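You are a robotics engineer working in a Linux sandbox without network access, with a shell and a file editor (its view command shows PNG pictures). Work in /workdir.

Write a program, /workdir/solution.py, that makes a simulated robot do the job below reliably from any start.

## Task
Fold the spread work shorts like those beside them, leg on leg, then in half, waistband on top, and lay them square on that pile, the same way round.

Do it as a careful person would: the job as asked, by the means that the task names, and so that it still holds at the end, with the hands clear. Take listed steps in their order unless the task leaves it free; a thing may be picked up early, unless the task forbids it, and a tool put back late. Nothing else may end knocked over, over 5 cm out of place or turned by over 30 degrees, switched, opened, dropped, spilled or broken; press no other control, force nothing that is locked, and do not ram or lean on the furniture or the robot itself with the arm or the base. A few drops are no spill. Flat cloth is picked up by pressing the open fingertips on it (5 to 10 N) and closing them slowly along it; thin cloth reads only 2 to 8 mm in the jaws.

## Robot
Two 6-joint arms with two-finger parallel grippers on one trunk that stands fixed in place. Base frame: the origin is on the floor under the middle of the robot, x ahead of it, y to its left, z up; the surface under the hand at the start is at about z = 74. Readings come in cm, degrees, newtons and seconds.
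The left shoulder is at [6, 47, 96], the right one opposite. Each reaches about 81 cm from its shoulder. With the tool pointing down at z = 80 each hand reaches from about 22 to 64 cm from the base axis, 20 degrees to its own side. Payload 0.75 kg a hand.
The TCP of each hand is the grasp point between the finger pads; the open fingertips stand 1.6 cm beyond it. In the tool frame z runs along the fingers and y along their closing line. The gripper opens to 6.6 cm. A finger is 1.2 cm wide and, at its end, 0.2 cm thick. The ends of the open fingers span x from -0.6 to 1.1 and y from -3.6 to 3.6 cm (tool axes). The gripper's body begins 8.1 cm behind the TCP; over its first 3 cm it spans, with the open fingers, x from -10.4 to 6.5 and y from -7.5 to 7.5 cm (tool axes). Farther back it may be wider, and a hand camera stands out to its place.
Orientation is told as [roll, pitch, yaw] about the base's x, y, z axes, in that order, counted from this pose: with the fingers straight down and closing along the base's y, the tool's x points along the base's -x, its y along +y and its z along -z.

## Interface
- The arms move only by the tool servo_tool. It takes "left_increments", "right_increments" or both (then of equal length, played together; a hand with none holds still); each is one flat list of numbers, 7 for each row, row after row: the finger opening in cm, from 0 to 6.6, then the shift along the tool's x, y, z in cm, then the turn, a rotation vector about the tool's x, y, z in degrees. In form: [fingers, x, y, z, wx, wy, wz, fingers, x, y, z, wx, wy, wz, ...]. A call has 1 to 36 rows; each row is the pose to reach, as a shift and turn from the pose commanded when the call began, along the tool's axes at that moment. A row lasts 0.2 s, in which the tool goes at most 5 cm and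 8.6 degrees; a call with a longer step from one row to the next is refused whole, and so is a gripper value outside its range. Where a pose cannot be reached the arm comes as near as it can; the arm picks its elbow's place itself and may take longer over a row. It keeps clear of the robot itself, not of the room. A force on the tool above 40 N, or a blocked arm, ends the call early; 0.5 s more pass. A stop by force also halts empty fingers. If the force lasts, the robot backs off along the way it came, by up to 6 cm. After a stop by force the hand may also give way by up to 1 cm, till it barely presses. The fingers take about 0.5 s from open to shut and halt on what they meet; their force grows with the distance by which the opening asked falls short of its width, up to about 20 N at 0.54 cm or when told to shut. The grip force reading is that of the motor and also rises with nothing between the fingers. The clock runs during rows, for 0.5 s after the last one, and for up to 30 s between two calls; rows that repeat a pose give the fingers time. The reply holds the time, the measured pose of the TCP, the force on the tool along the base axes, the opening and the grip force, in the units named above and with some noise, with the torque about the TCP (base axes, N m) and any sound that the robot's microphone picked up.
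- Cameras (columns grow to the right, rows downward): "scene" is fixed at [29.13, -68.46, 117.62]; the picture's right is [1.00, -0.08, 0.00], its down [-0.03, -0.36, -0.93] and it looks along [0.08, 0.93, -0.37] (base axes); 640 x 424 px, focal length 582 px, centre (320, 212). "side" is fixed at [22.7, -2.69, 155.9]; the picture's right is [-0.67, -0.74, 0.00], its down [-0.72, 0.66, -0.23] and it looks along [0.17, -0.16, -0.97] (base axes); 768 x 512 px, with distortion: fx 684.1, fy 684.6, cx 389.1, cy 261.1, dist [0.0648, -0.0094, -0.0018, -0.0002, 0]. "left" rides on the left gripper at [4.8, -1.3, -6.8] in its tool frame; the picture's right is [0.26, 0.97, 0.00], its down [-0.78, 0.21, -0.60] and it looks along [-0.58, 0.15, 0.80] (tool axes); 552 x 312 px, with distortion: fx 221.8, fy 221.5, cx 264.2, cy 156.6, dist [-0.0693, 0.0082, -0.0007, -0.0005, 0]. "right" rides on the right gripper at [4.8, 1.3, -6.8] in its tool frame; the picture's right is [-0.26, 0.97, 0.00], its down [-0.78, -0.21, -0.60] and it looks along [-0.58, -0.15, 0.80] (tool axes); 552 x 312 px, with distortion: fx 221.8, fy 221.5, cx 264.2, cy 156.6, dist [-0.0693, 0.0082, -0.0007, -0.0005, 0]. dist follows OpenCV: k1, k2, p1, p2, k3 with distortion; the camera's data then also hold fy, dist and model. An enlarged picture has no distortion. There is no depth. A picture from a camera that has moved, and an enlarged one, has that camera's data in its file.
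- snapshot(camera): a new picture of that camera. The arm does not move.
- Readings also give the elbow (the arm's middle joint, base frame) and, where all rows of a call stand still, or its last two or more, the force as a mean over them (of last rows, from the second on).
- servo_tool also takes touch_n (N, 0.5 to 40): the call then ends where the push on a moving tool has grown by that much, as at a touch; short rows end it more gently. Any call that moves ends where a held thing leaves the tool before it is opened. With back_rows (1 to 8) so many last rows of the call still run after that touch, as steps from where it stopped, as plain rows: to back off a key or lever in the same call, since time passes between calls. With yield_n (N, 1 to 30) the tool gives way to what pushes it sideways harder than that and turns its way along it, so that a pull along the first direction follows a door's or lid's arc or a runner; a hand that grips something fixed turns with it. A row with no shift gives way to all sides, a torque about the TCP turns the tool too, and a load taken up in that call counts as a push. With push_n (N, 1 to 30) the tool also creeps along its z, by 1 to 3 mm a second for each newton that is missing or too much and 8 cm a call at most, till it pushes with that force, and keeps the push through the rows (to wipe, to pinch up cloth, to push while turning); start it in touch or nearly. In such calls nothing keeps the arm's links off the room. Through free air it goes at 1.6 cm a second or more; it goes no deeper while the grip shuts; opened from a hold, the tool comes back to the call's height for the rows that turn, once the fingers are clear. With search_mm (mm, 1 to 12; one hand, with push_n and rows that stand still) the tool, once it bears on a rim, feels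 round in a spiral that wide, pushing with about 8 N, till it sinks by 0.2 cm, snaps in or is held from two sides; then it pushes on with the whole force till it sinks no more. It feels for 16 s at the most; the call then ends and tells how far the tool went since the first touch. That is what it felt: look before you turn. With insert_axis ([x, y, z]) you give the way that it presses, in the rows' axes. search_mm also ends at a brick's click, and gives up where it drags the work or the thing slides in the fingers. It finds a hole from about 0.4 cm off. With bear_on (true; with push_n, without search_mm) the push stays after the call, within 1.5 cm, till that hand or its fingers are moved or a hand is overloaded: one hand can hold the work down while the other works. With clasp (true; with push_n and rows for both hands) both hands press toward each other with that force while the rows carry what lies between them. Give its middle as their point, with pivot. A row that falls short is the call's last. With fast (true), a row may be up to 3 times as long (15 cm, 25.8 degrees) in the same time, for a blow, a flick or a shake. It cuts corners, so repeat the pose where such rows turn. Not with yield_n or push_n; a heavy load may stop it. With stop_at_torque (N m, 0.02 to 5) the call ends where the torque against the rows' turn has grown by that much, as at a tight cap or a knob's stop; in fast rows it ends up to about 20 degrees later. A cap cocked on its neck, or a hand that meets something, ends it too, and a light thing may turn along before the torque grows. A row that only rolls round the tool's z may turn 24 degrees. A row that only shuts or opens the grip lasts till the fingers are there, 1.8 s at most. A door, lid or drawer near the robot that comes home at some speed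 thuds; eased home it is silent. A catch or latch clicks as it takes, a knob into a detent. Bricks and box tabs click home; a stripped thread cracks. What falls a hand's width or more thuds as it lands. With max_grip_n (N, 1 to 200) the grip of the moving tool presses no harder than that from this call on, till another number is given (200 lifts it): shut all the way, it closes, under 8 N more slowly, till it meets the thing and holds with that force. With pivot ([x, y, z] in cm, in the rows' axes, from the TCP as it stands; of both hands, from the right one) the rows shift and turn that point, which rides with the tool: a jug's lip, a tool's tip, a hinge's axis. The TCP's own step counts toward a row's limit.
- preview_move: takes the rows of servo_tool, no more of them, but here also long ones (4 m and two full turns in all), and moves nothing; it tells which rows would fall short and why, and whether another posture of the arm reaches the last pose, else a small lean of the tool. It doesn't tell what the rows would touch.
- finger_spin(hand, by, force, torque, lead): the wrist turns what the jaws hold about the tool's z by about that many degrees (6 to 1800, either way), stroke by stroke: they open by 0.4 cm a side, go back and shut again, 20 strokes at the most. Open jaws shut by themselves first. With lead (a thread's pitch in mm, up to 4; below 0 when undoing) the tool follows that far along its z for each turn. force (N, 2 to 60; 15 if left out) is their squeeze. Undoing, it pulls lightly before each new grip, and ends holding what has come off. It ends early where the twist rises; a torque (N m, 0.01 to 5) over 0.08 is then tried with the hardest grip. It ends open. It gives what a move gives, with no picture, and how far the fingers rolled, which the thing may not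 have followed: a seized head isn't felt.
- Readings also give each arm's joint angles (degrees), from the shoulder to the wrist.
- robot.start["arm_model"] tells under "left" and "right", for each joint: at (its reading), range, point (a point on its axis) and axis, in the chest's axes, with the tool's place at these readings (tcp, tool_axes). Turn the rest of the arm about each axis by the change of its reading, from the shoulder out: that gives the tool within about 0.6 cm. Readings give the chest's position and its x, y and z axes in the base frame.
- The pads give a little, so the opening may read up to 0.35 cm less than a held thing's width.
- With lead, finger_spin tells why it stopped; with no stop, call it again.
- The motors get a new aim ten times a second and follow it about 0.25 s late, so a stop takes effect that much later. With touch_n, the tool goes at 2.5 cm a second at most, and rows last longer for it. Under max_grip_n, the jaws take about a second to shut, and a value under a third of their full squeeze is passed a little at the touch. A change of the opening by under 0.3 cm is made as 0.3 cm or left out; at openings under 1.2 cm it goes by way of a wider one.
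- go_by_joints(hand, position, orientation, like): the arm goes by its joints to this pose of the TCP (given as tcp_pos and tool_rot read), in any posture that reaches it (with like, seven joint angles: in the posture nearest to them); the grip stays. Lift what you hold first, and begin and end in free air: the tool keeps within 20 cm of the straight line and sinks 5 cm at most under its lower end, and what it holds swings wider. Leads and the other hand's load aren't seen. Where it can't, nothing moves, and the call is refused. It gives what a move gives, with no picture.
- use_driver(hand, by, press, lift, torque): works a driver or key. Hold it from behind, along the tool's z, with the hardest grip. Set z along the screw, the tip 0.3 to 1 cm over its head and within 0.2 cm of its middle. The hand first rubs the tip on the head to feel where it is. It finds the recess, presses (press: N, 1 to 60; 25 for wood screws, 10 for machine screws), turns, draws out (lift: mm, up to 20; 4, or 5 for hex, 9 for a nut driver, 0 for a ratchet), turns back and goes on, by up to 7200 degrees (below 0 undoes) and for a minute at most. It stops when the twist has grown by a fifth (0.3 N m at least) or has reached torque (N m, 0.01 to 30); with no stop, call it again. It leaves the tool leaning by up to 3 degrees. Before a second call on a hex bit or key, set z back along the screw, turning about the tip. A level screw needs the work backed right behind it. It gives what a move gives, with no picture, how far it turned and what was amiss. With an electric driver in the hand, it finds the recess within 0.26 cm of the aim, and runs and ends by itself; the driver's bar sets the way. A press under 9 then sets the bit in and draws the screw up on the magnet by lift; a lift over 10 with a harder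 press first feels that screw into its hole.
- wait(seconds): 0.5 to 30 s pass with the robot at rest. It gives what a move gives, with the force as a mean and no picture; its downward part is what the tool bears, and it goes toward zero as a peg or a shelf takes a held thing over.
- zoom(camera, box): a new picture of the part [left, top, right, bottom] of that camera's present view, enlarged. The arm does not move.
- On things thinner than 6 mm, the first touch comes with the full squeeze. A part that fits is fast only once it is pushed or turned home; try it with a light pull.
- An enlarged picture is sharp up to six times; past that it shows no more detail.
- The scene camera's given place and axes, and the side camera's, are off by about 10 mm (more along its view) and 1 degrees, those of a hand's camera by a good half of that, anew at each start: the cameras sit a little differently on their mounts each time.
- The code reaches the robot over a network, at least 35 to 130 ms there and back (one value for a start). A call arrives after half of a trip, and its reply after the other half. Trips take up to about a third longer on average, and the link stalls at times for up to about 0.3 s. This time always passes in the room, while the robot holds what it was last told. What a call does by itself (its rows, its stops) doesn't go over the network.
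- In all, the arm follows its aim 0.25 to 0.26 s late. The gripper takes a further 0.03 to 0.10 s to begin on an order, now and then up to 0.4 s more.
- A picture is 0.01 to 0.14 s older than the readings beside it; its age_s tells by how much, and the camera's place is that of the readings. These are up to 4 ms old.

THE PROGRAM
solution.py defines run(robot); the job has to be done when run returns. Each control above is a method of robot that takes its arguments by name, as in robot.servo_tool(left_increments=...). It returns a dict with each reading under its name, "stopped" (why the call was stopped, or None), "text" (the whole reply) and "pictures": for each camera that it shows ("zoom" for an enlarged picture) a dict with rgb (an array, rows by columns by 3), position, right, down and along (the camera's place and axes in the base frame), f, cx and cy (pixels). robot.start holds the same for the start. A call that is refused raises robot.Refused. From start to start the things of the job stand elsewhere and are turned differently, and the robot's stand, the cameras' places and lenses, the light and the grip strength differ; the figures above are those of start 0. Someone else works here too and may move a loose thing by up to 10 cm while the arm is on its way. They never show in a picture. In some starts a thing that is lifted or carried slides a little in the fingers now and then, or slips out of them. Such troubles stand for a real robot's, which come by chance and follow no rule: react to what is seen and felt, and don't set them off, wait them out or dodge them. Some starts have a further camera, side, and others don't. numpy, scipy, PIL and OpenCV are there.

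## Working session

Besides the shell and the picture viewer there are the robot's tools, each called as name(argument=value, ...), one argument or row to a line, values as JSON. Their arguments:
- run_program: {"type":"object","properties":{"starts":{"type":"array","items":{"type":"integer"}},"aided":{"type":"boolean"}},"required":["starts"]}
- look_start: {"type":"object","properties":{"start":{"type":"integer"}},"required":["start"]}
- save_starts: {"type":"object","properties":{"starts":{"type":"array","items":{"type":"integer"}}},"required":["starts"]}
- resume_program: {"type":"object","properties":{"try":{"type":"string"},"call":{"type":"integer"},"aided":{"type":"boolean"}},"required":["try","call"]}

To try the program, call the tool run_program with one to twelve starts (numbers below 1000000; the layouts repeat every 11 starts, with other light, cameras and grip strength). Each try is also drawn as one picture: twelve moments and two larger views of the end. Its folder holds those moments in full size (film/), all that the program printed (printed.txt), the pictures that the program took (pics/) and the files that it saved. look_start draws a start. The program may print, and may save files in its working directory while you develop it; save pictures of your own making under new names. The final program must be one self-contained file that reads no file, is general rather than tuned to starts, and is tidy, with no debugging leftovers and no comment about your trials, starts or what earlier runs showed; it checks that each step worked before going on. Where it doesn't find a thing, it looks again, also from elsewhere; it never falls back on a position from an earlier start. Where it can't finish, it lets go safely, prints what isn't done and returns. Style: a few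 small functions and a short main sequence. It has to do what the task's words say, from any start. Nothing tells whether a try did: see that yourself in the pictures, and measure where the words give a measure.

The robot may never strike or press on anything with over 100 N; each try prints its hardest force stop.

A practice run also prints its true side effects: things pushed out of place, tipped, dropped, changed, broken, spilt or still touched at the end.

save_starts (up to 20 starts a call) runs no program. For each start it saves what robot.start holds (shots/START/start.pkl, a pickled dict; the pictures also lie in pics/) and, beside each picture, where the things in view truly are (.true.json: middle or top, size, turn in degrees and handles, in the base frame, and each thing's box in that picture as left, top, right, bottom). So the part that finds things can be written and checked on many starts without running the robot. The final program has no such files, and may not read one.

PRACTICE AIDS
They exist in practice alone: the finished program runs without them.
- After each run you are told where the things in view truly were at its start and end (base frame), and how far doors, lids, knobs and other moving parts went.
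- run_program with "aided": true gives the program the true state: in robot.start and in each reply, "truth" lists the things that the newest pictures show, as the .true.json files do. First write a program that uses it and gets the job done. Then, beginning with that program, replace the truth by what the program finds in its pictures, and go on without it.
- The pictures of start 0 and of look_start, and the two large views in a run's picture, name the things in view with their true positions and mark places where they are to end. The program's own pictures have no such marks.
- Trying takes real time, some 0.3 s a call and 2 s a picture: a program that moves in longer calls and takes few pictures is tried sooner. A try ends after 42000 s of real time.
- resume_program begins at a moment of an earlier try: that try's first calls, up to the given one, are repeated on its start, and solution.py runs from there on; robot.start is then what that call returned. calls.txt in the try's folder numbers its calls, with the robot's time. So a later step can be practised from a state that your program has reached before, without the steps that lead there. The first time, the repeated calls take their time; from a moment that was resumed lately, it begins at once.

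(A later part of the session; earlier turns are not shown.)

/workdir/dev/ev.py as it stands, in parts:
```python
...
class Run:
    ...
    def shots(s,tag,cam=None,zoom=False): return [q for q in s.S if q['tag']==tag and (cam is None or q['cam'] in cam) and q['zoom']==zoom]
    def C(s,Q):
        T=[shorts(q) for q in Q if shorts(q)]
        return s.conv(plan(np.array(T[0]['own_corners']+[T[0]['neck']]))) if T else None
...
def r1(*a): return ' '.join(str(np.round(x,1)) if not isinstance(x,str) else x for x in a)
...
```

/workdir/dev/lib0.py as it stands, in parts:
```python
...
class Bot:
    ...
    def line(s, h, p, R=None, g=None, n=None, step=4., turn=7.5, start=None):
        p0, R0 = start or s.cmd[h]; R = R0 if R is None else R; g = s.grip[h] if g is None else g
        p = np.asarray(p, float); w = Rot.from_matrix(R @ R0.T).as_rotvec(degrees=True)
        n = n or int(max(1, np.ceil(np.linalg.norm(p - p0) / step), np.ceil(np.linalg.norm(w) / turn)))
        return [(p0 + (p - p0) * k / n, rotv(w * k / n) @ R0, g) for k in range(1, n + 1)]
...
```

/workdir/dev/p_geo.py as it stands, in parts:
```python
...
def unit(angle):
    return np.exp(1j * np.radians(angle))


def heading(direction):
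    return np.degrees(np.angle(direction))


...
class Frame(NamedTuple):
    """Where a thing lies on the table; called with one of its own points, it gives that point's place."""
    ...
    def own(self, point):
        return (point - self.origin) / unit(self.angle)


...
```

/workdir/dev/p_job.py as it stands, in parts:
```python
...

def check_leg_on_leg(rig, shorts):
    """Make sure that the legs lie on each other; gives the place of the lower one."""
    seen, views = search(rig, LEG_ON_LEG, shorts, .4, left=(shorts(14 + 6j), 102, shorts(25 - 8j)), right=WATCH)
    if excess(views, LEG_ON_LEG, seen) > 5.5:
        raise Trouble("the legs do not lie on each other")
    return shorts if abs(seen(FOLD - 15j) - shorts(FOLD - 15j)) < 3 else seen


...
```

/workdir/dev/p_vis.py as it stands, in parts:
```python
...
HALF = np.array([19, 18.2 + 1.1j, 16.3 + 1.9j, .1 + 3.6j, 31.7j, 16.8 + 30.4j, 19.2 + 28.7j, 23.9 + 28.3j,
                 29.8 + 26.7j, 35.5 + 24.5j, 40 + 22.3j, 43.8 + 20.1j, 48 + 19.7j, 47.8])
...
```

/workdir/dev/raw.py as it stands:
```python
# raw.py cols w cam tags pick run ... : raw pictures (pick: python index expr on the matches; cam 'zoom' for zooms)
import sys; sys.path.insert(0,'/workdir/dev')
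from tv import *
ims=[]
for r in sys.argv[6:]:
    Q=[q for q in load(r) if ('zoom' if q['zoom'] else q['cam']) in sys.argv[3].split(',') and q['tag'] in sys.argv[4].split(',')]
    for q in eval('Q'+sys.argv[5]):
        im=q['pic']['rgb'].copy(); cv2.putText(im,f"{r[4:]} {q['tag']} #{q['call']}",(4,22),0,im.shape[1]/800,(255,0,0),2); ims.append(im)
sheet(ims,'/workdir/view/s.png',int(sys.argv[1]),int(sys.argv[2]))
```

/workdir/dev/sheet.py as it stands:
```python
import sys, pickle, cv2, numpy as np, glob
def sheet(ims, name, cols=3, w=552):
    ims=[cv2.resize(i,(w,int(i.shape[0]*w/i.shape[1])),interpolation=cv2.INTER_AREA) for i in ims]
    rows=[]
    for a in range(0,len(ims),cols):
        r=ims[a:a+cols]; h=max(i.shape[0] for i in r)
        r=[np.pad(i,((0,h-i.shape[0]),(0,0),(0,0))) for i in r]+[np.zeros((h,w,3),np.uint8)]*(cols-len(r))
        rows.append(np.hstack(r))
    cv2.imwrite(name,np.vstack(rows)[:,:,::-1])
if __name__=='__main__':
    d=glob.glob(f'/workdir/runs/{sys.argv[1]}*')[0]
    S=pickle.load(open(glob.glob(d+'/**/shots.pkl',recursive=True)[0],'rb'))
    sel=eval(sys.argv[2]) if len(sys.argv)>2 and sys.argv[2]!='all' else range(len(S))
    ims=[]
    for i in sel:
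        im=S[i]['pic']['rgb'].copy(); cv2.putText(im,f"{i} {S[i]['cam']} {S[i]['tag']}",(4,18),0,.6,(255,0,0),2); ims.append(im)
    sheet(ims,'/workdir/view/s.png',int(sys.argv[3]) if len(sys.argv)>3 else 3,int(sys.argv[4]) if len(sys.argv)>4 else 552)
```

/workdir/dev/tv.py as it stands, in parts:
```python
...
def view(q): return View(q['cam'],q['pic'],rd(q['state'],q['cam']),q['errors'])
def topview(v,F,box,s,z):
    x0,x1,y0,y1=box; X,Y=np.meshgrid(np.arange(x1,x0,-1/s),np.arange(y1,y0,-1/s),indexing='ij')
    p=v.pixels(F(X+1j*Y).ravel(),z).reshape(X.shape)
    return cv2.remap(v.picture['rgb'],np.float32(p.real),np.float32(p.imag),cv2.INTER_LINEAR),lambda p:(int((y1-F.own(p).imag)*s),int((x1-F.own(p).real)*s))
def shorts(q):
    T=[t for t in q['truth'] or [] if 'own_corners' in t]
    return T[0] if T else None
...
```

```bash
cd /workdir; for s in 0 2 4 5 7 8 9 10 29; do echo == $s; grep -A40 "> find_pile" runs/016_start$s/log.txt | grep -E "^  #" | head -9 | tail -6 | sed -E 's/rot=\[[^]]*\]//g' | cut -c1-200; grep -m1 "drag_onto_pile left" runs/016_start$s/log.txt; done; python3 dev/raw.py 3 640 scene fold_in_half "[:1]" 016_start{0,2,4,5,7,8,9,10,29}
```

```text
== 0
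  #60 t=84.6 (4.5) n=14 L [42.3 23.7 74.6]  F=[-5  2 11] gap=0.89 n=14 R [41.6  3.5 74.9]  F=[ -7 -11  11] gap=0.89 push 
  #61 t=86.2 (1.6) n=5 L [43.2 23.9 80.7]  F=[-1 -4 -6] gap=0.82 n=5 R [42.3  2.1 79.9]  F=[-6 -3 -1] gap=0.82  
  #62 t=88.4 (2.2) n=8 L [ 54.6  23.3 104.4]  F=[-12   1  -7] gap=0.82 n=8 R [ 54.2   1.9 102.3]  F=[ 2  5 -4] gap=0.79  
  #63 t=90.2 (1.8) n=6 L [ 65.5  16.5 103.2]  F=[-18   7  -7] gap=0.82 n=6 R [ 67.5  -4.9 105.1]  F=[-18  -9  -5] gap=0.76  
  #64 t=94.5 (4.3) n=18 L [38.3 12.7 77.7]  F=[ 7 -9 -3] gap=0.79 n=18 R [41.9 -9.2 77.6]  F=[ 6 13 -4] gap=0.73  
  #65 t=96.5 (2.0) n=6 L [38.1 13.7 85.5]  F=[-2  0 -6] gap=6.6  
 #69 drag_onto_pile left [53.2 -9.1j 59.2-11.4j 67.1 -0.1j 65.1 +1.2j 63.2+18.9j] [74.1 74.2 74.4 76.2 75.1] 79.5
== 2
  #58 t=74.9 (4.2) n=14 L [42.2 22.6 74.7]  F=[ 0  1 12] gap=0.81 n=14 R [40.7  2.2 74.7]  F=[-7 -8 12] gap=0.86 push ['stops so far: 1']
  #59 t=76.4 (1.5) n=5 L [42.6 22.8 80.4]  F=[-1 -4 -7] gap=0.59 n=5 R [41.3  0.8 79.5]  F=[ 1  6 -6] gap=0.81  ['stops so far: 1']
  #60 t=78.7 (2.3) n=8 L [ 54.7  22.2 104.4]  F=[-13   4  -7] gap=0.59 n=8 R [ 53.6   0.3 103.1]  F=[-1  2 -7] gap=0.77  ['stops so far: 1']
  #61 t=80.8 (2.1) n=7 L [ 65.3  16.9 103.1]  F=[-18   8  -8] gap=0.59 n=7 R [ 67.7  -4.9 104.7]  F=[-17  -8  -4] gap=0.77  ['stops so far: 1']
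  #62 t=85.1 (4.3) n=18 L [38.3 12.7 77.6]  F=[  6 -10  -4] gap=0.59 n=18 R [41.2 -9.2 77.3]  F=[ 7 11 -4] gap=0.74  ['stops so far: 1']
  #63 t=87.6 (2.5) n=6 L [37.9 13.6 85.5]  F=[-2  0 -5] gap=6.59  ['stops so far: 1']
 #67 drag_onto_pile left [52. -11.4j 56.5-13.4j 65.1 +1.1j 63.7 -2.5j 61.6+16.3j] [74.1 74.6 74.3 76.3 76.4] 80.0
== 4
  #58 t=76.9 (5.2) n=14 L [44.4 23.  74.7]  F=[-1  2 12] gap=0.34 n=14 R [44.5  2.5 74.4]  F=[ 7  5 11] gap=0.96 push 
  #59 t=78.3 (1.4) n=4 L [44.9 23.5 80.4]  F=[ 2 -2 -6] gap=0.3 n=4 R [45.4  1.2 79.1]  F=[ 0  2 -4] gap=0.93  
  #60 t=79.2 (0.9) n=2 L [45.  23.2 78.1]  F=[ 2 -2  4] gap=0.3 n=2 R [45.1  0.9 77.1]  F=[ 9 11 -5] gap=0.91  
  #61 t=82.1 (2.9) n=6 L [44.3 23.5 85.4]  F=[-1  0 -5] gap=6.59 n=6 R [45.1  0.6 85.4]  F=[ 2  2 -4] gap=6.59  
  #62 t=83.9 (1.8) n=6 L [44.1 23.1 77.5]  F=[-6  2  4] gap=6.59 n=6 R [44.8  2.1 78.6]  F=[-5 -4  2] gap=6.59  
  #63 t=84.7 (0.8) n=1 L [43.7 23.3 75.7]  F=[-8  3  3] gap=6.59 n=1 R [44.5  1.7 75.9]  F=[1 2 2] gap=6.59  
 #73 drag_onto_pile left [47. -13.4j 53.4-14.j  62.2 -0.6j 62.7 -1.6j 60.6+16.9j] [74.1 74.3 74.1 76.6 75.8] 83.4
== 5
  #59 t=85.4 (9.5) n=14 L [42.9 23.  74.5]  F=[-2  3 13] gap=0.77 n=14 R [42.4  2.5 74.6]  F=[-5 -7 11] gap=0.88 push 
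  #60 t=86.8 (1.4) n=4 L [43.7 23.1 80.4]  F=[ 0 -3 -6] gap=0.7 n=4 R [43.2  1.1 79.3]  F=[-3  0 -4] gap=0.8  
  #61 t=89.2 (2.4) n=8 L [ 55.5  23.  104.2]  F=[-13   5  -6] gap=0.7 n=8 R [ 55.9   1.3 103.4]  F=[-5 -1 -6] gap=0.73  
  #62 t=91.1 (1.9) n=6 L [ 65.3  17.  103.3]  F=[-19   8  -9] gap=0.7 n=6 R [ 67.3  -4.8 105. ]  F=[-15  -7  -3] gap=0.7  
  #63 t=95.3 (4.2) n=18 L [38.1 12.8 77.7]  F=[ 7 -9 -3] gap=0.66 n=18 R [41.2 -9.3 76.9]  F=[ 8 12 -4] gap=0.63  
  #64 t=98.3 (3.0) n=6 L [37.7 13.5 85.4]  F=[-2 -1 -6] gap=6.58  
 #68 drag_onto_pile left [52.3 -9.4j 58.3-11.8j 66.6 +1.6j 64.9 -0.8j 63.6+18.3j] [74.1 74.3 74.2 75.8 76.6] 78.9
== 7
  #59 t=77.4 (4.2) n=14 L [42.8 22.5 75. ]  F=[0 0 3] gap=1.2 n=14 R [42.   2.  74.3]  F=[2 4 1] gap=1.05 push ['stopped in row 11 (left hand): the held thing left the tool; the commanded pose is now 
  #60 t=78.8 (1.4) n=4 L [44.3 22.9 80.4]  F=[-1 -1 -6] gap=0.87 n=4 R [43.7  0.9 79.8]  F=[-1  0 -5] gap=0.84  
  #61 t=81.1 (2.3) n=8 L [ 54.9  22.4 104.6]  F=[-12   4  -6] gap=0.84 n=8 R [ 54.8   0.8 103.5]  F=[ 3  4 -5] gap=0.81  
  #62 t=83.0 (1.9) n=6 L [ 65.2  17.  103.1]  F=[-18   9  -7] gap=0.84 n=6 R [ 67.7  -4.9 105. ]  F=[-15  -7  -4] gap=0.78  
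  #63 t=87.2 (4.2) n=18 L [38.  13.  77.4]  F=[ 6 -6 -5] gap=0.84 n=18 R [41.6 -9.4 76.8]  F=[ 9  9 -4] gap=0.75  
  #64 t=89.2 (2.0) n=6 L [37.5 13.4 85.6]  F=[-1  0 -6] gap=6.54  
 #68 drag_onto_pile left [50.2-12.9j 56.9-13.3j 66.9 +1.3j 65.7 -0.j  63.9+18.5j] [74.1 74.2 74.3 76.1 75.9] 79.0
== 8
  #58 t=86.5 (9.2) n=14 L [42.3 23.7 74.6]  F=[-2  0 13] gap=0.9 n=14 R [41.7  3.1 74.4]  F=[ 6  8 12] gap=0.9 push 
  #59 t=88.1 (1.6) n=5 L [43.7 23.7 80.6]  F=[ 0 -2 -6] gap=0.86 n=5 R [43.3  1.6 80. ]  F=[-9 -5 -2] gap=0.86  
  #60 t=90.3 (2.2) n=8 L [ 55.   23.5 104.2]  F=[-12   4  -5] gap=0.86 n=8 R [ 54.5   1.8 102.2]  F=[ 0  2 -7] gap=0.78  
  #61 t=92.2 (1.9) n=7 L [ 65.1  16.7 103.2]  F=[-18   7  -7] gap=0.82 n=7 R [ 68.1  -5.1 105.1]  F=[-10  -3  -1] gap=0.66  
  #62 t=96.4 (4.2) n=18 L [38.3 13.1 77.4]  F=[ 6 -6 -2] gap=0.82 n=18 R [41.6 -9.5 77.2]  F=[10 11 -3] gap=0.51  
  #63 t=99.4 (3.0) n=6 L [37.6 13.6 85.4]  F=[-1  1 -6] gap=6.59  
 #67 drag_onto_pile left [51.3 -9.4j 58.6 -8.1j 66.4 +2.6j 65.1 +0.9j 64.1+19.5j] [74.1 74.5 74.3 75.7 77.1] 79.6
== 9
  #59 t=76.7 (4.4) n=14 L [42.5 23.  74.8]  F=[ 0  2 11] gap=0.83 n=14 R [40.5  2.7 74.5]  F=[-4 -6 11] gap=0.88 push ['stops so far: 1']
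  #60 t=78.5 (1.8) n=5 L [42.9 22.9 80.2]  F=[ 0 -4 -6] gap=0.68 n=5 R [41.4  0.7 79.3]  F=[ 0  3 -6] gap=0.86  ['stops so far: 1']
  #61 t=80.6 (2.1) n=8 L [ 54.8  22.2 104.6]  F=[-12   3  -5] gap=0.68 n=8 R [ 52.6   0.2 103. ]  F=[ 2  5 -6] gap=0.79  ['stops so far: 1']
  #62 t=82.6 (2.0) n=7 L [ 65.1  17.  103.1]  F=[-18  10  -6] gap=0.67 n=7 R [ 68.   -5.  105.3]  F=[-16  -8  -4] gap=0.76  ['stops so far: 1']
  #63 t=86.8 (4.2) n=18 L [38.4 12.8 77.4]  F=[ 6 -8 -3] gap=0.67 n=18 R [41.6 -9.4 77.2]  F=[ 8 11 -4] gap=0.68  ['stops so far: 1']
  #64 t=88.7 (1.9) n=6 L [37.7 13.4 85.2]  F=[ 1  1 -5] gap=6.55  ['stops so far: 1']
 #68 drag_onto_pile left [50.8-10.4j 56.8-12.8j 66.6 +2.3j 64.8 +0.4j 62.5+18.6j] [74.1 74.2 74.2 77.1 76.2] 79.5
== 10
  #59 t=79.3 (4.8) n=14 L [42.4 22.7 74.7]  F=[ 1  0 13] gap=0.74 n=14 R [41.5  2.1 74.7]  F=[-6 -8 12] gap=0.76 push 
  #60 t=80.8 (1.5) n=5 L [43.3 22.9 80.4]  F=[-1 -5 -6] gap=0.72 n=5 R [41.9  1.2 79.3]  F=[ 0  3 -6] gap=0.74  
  #61 t=83.0 (2.2) n=8 L [ 54.9  22.6 104.5]  F=[-12   2  -5] gap=0.72 n=8 R [ 54.2   1.1 103.2]  F=[ 8 12  0] gap=0.72  
  #62 t=84.8 (1.8) n=6 L [ 65.1  16.7 103. ]  F=[-15   7  -4] gap=0.72 n=6 R [ 67.4  -4.7 104.9]  F=[-16  -9  -6] gap=0.69  
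  #63 t=89.0 (4.2) n=18 L [38.5 12.9 77.5]  F=[  7 -11  -4] gap=0.69 n=18 R [41.6 -8.9 77.4]  F=[ 7 14 -3] gap=0.66  
  #64 t=91.5 (2.5) n=6 L [38.2 13.8 85.3]  F=[-1  0 -6] gap=6.6  
 #68 drag_onto_pile left [54. -11.9j 58.5-11.8j 66.6 +0.9j 65.9 +0.8j 63.1+19.3j] [74.1 74.4 74.2 76.3 75.8] 79.6
== 29
  #59 t=77.4 (5.4) n=14 L [43.5 22.7 74.8]  F=[ 1  0 12] gap=0.34 n=14 R [42.6  2.3 74.7]  F=[-4 -6 12] gap=0.85 push 
  #60 t=78.9 (1.5) n=5 L [44.1 23.1 80.4]  F=[ 0 -3 -6] gap=0.32 n=5 R [43.5  1.3 79.5]  F=[-3  2 -4] gap=0.85  
  #61 t=79.9 (1.0) n=2 L [43.9 22.9 78.1]  F=[ 3 -3  4] gap=0.32 n=2 R [43.  1. 77.]  F=[12 19 -4] gap=0.83  
  #62 t=82.8 (2.9) n=6 L [43.4 23.8 85.3]  F=[-2  0 -5] gap=6.61 n=6 R [43.2  0.1 85.2]  F=[ 0  0 -5] gap=6.61  
  #63 t=84.8 (2.0) n=7 L [43.4 22.9 77.5]  F=[-5  0  4] gap=6.61 n=7 R [43.1  2.3 78.8]  F=[1 2 4] gap=6.61  
  #64 t=85.5 (0.7) n=1 L [43.  23.2 75.9]  F=[-5  2  2] gap=6.61 n=1 R [42.5  1.6 75.6]  F=[2 2 2] gap=6.61  
 #74 drag_onto_pile left [47.9-13.9j 52.9-13.3j 63.2 -0.9j 62.4 -3.4j 61.3+14.8j] [74.1 74.2 74.2 76.6 76.3] 82.9Traceback (most recent call last):
  File "/workdir/dev/raw.py", line 9, in <module>
    sheet(ims,'/workdir/view/s.png',int(sys.argv[1]),int(sys.argv[2]))
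    ~~~~~^^^^^^^^^^^^^^^^^^^^^^^^^^^^^^^^^^^^^^^^^^^^^^^^^^^^^^^^^^^^^
  File "/workdir/dev/sheet.py", line 9, in sheet
    cv2.imwrite(name,np.vstack(rows)[:,:,::-1])
                     ~~~~~~~~~^^^^^^
    return _nx.concatenate(arrs, 0, dtype=dtype, casting=casting)
           ~~~~~~~~~~~~~~~^^^^^^^^^^^^^^^^^^^^^^^^^^^^^^^^^^^^^^^
ValueError: need at least one array to concatenate
```

View /workdir/view/s.png

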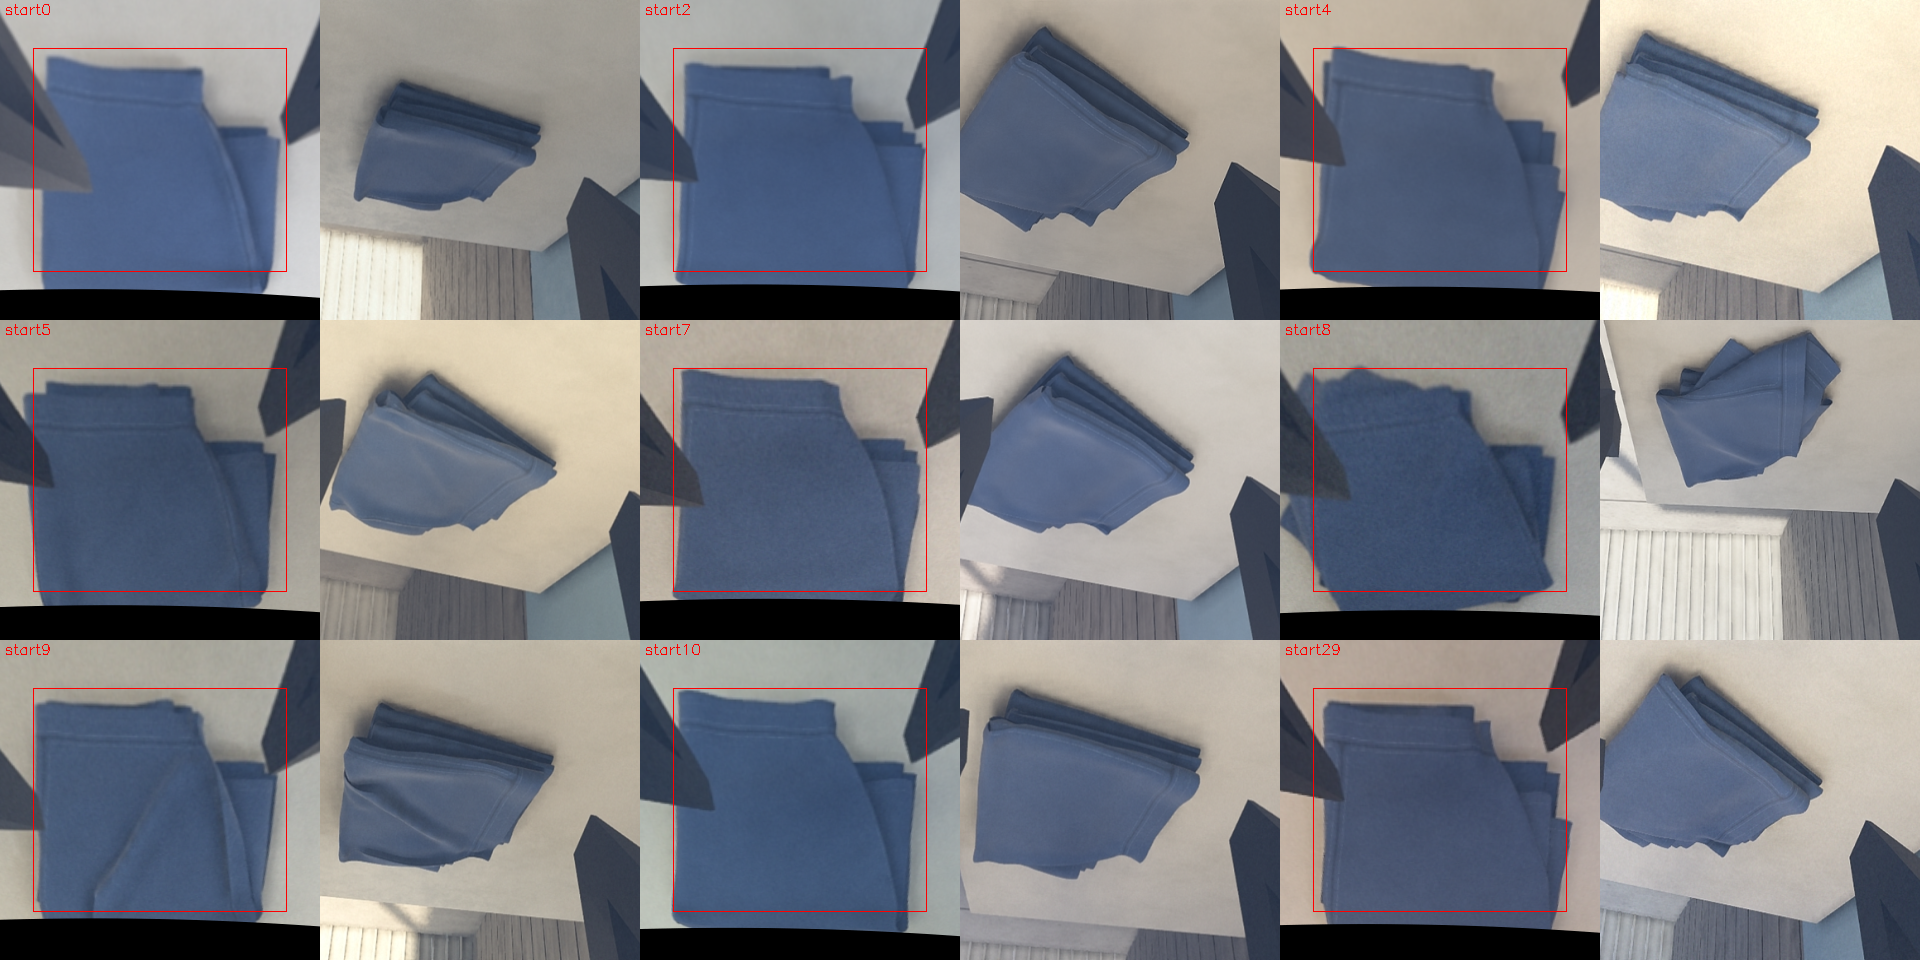

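```bash
cd /workdir; python3 dev/raw.py 3 640 scene end "[1:2]" 016_start{0,2,4,5,7,8,9,10,29}
```

```text
(no output)
```

View /workdir/view/s.png

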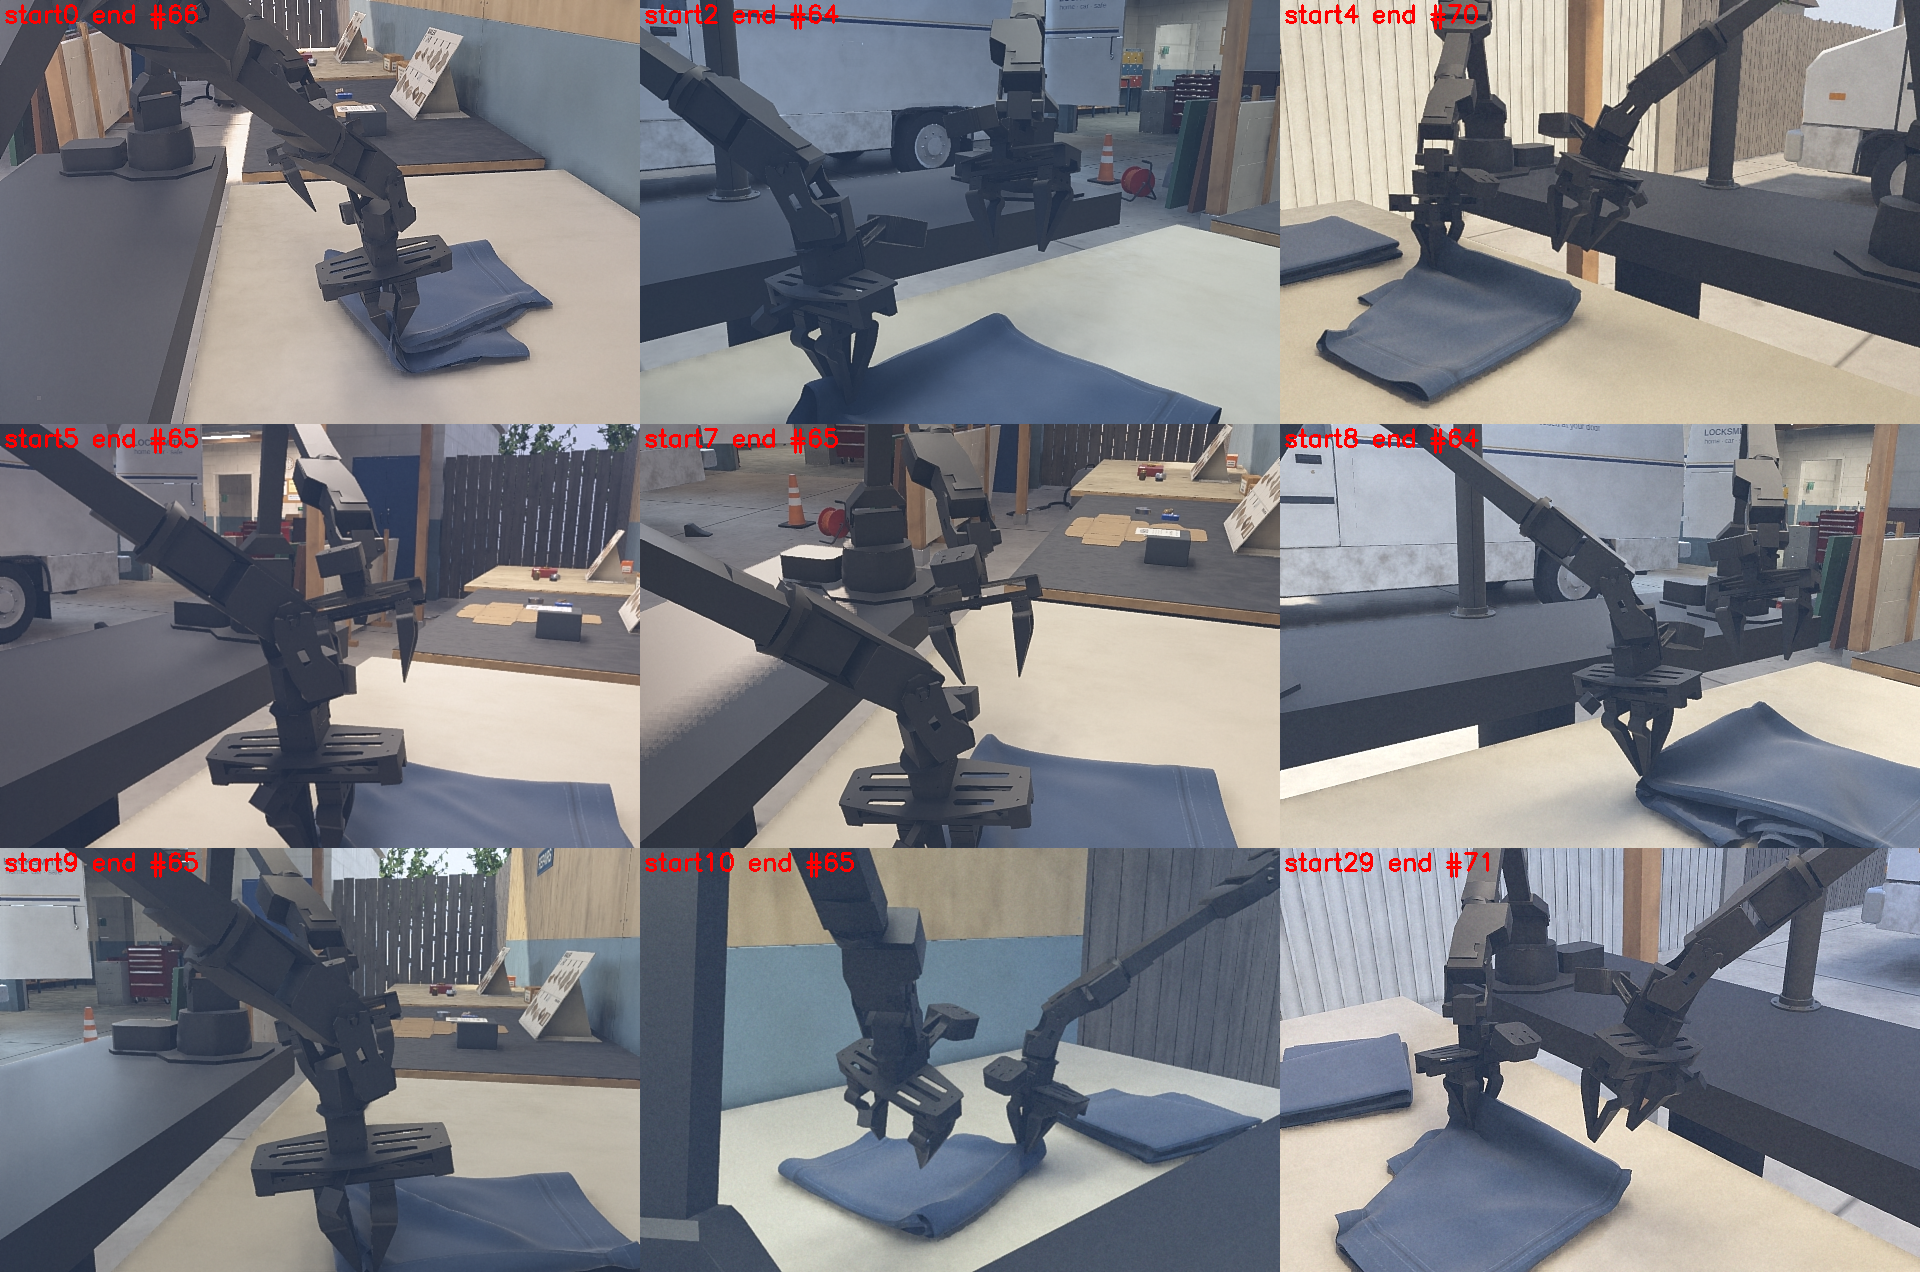

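```bash
cd /workdir; cat dev/tv.py | head -50; cat > /tmp/a.py <<'E'
import sys; sys.path.insert(0,'/workdir/dev')
from ev import *
ims=[]
for s in sys.argv[2:]:
    r=Run(f'{sys.argv[1]}_start{s}')
    Q=r.shots('check_leg_on_leg'); C=r.C(Q)
    F=Frame(C[1]+31.7j*unit(heading(C[3]*0+C[2]-C[1])-14.04),heading(C[2]-C[1])-14.04)
    print(s,r1(F.origin,F.angle,'dH',F.own(C[0])-F.own(C[1]),'dW',F.own(C[3])-F.own(C[2]),'N',F.own(C[4])), shorts(Q[0])['top_z'])
    for q in Q[:2]:
        im,f=topview(view(q),F,(-4,52,-36,6),7.5,75)
        cv2.polylines(im,[np.array([f(F(p)) for p in HALF.conj()])],True,(255,0,0),1)
        for p in (19.3-4.3j,19.3-25.8j): cv2.line(im,f(F(p-3.3)),f(F(p+3.3)),(255,255,0),1)
        cv2.putText(im,s,(4,14),0,.5,(255,0,0),1); ims.append(im)
sheet(ims,'/workdir/view/s.png',6,315)
E
cp /tmp/a.py dev/legs.py; python3 dev/legs.py 016 0 2 4 5 7 8 9 10 29
```

```text
# tv.py cols x0,x1,y0,y1 scale z cam tags run ... : calibrated top views from hand cameras
import sys,pickle,glob; sys.path.insert(0,'/workdir/dev')
exec(open('/workdir/dev/p_geo.py').read()+open('/workdir/dev/p_vis.py').read())
from sheet import sheet
def rd(st,h):
    R=Rotation.from_euler('xyz',st[h+'_tool_rot'],degrees=True).as_matrix()@DOWN
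    return st[h+'_tcp_pos']+1.6*R[:,2],R
def load(n): return pickle.load(open(glob.glob(f'/workdir/runs/{n}/shots.pkl')[0],'rb'))
def view(q): return View(q['cam'],q['pic'],rd(q['state'],q['cam']),q['errors'])
def topview(v,F,box,s,z):
    x0,x1,y0,y1=box; X,Y=np.meshgrid(np.arange(x1,x0,-1/s),np.arange(y1,y0,-1/s),indexing='ij')
    p=v.pixels(F(X+1j*Y).ravel(),z).reshape(X.shape)
    return cv2.remap(v.picture['rgb'],np.float32(p.real),np.float32(p.imag),cv2.INTER_LINEAR),lambda p:(int((y1-F.own(p).imag)*s),int((x1-F.own(p).real)*s))
def shorts(q):
    T=[t for t in q['truth'] or [] if 'own_corners' in t]
    return T[0] if T else None
if __name__=='__main__':
    cols=int(sys.argv[1]); box=eval(sys.argv[2]); s=float(sys.argv[3]); z=float(sys.argv[4]); ims=[]
    for r in sys.argv[7:]:
        for q in load(r):
            if q['cam'] in sys.argv[5] and q['tag'] in sys.argv[6].split(',') and not q['zoom']:
                im,f=topview(view(q),Frame(0,0),box,s,z); T=shorts(q)
                for c in (T['own_corners']+[T['neck']] if T else []): cv2.circle(im,f(complex(*c[:2])),2,(255,0,0),-1)
                cv2.putText(im,f"{r[4:]} {q['tag']}",(4,14),0,.5,(255,0,0),1); ims.append(im)
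    sheet(ims,'/workdir/view/s.png',cols,ims[0].shape[1])
0 (22.4+28.6j) -1.7 dH (1.4+4.5j) dW (-1.5+1.2j) N (47.7-0.2j) 77.2
2 (22.2+28.4j) -3.1 dH (-0.5-0.1j) dW (-2.1-2.9j) N (47.4-3.9j) 77.0
4 (24.2+27j) 1.9 dH (0.7+1.2j) dW (-2.2-1.6j) N (47.8-2.8j) 77.0
5 (23.2+27.8j) -0.4 dH (1.1+4.3j) dW (-1.9-0.5j) N (47.7-1j) 78.2
7 (22.9+27.4j) -0.5 dH (1.7+2.6j) dW (-1.5-1.1j) N (47.8-2.2j) 77.7
8 (22.5+28j) -0.5 dH (2.1+4.3j) dW (-1.5+0.8j) N (47.8-0.2j) 77.4
9 (22.6+28.6j) -4.0 dH (0.6+4.4j) dW (-1.7-2.2j) N (47.8-2.9j) 78.2
10 (22.7+28.1j) -2.1 dH (1.8+0.8j) dW (-1.2-0.1j) N (47.8-1j) 76.5
29 (23.5+27.8j) -1.0 dH (0.6+0.1j) dW (-1.7-2.6j) N (47.9-4.1j) 76.9
```

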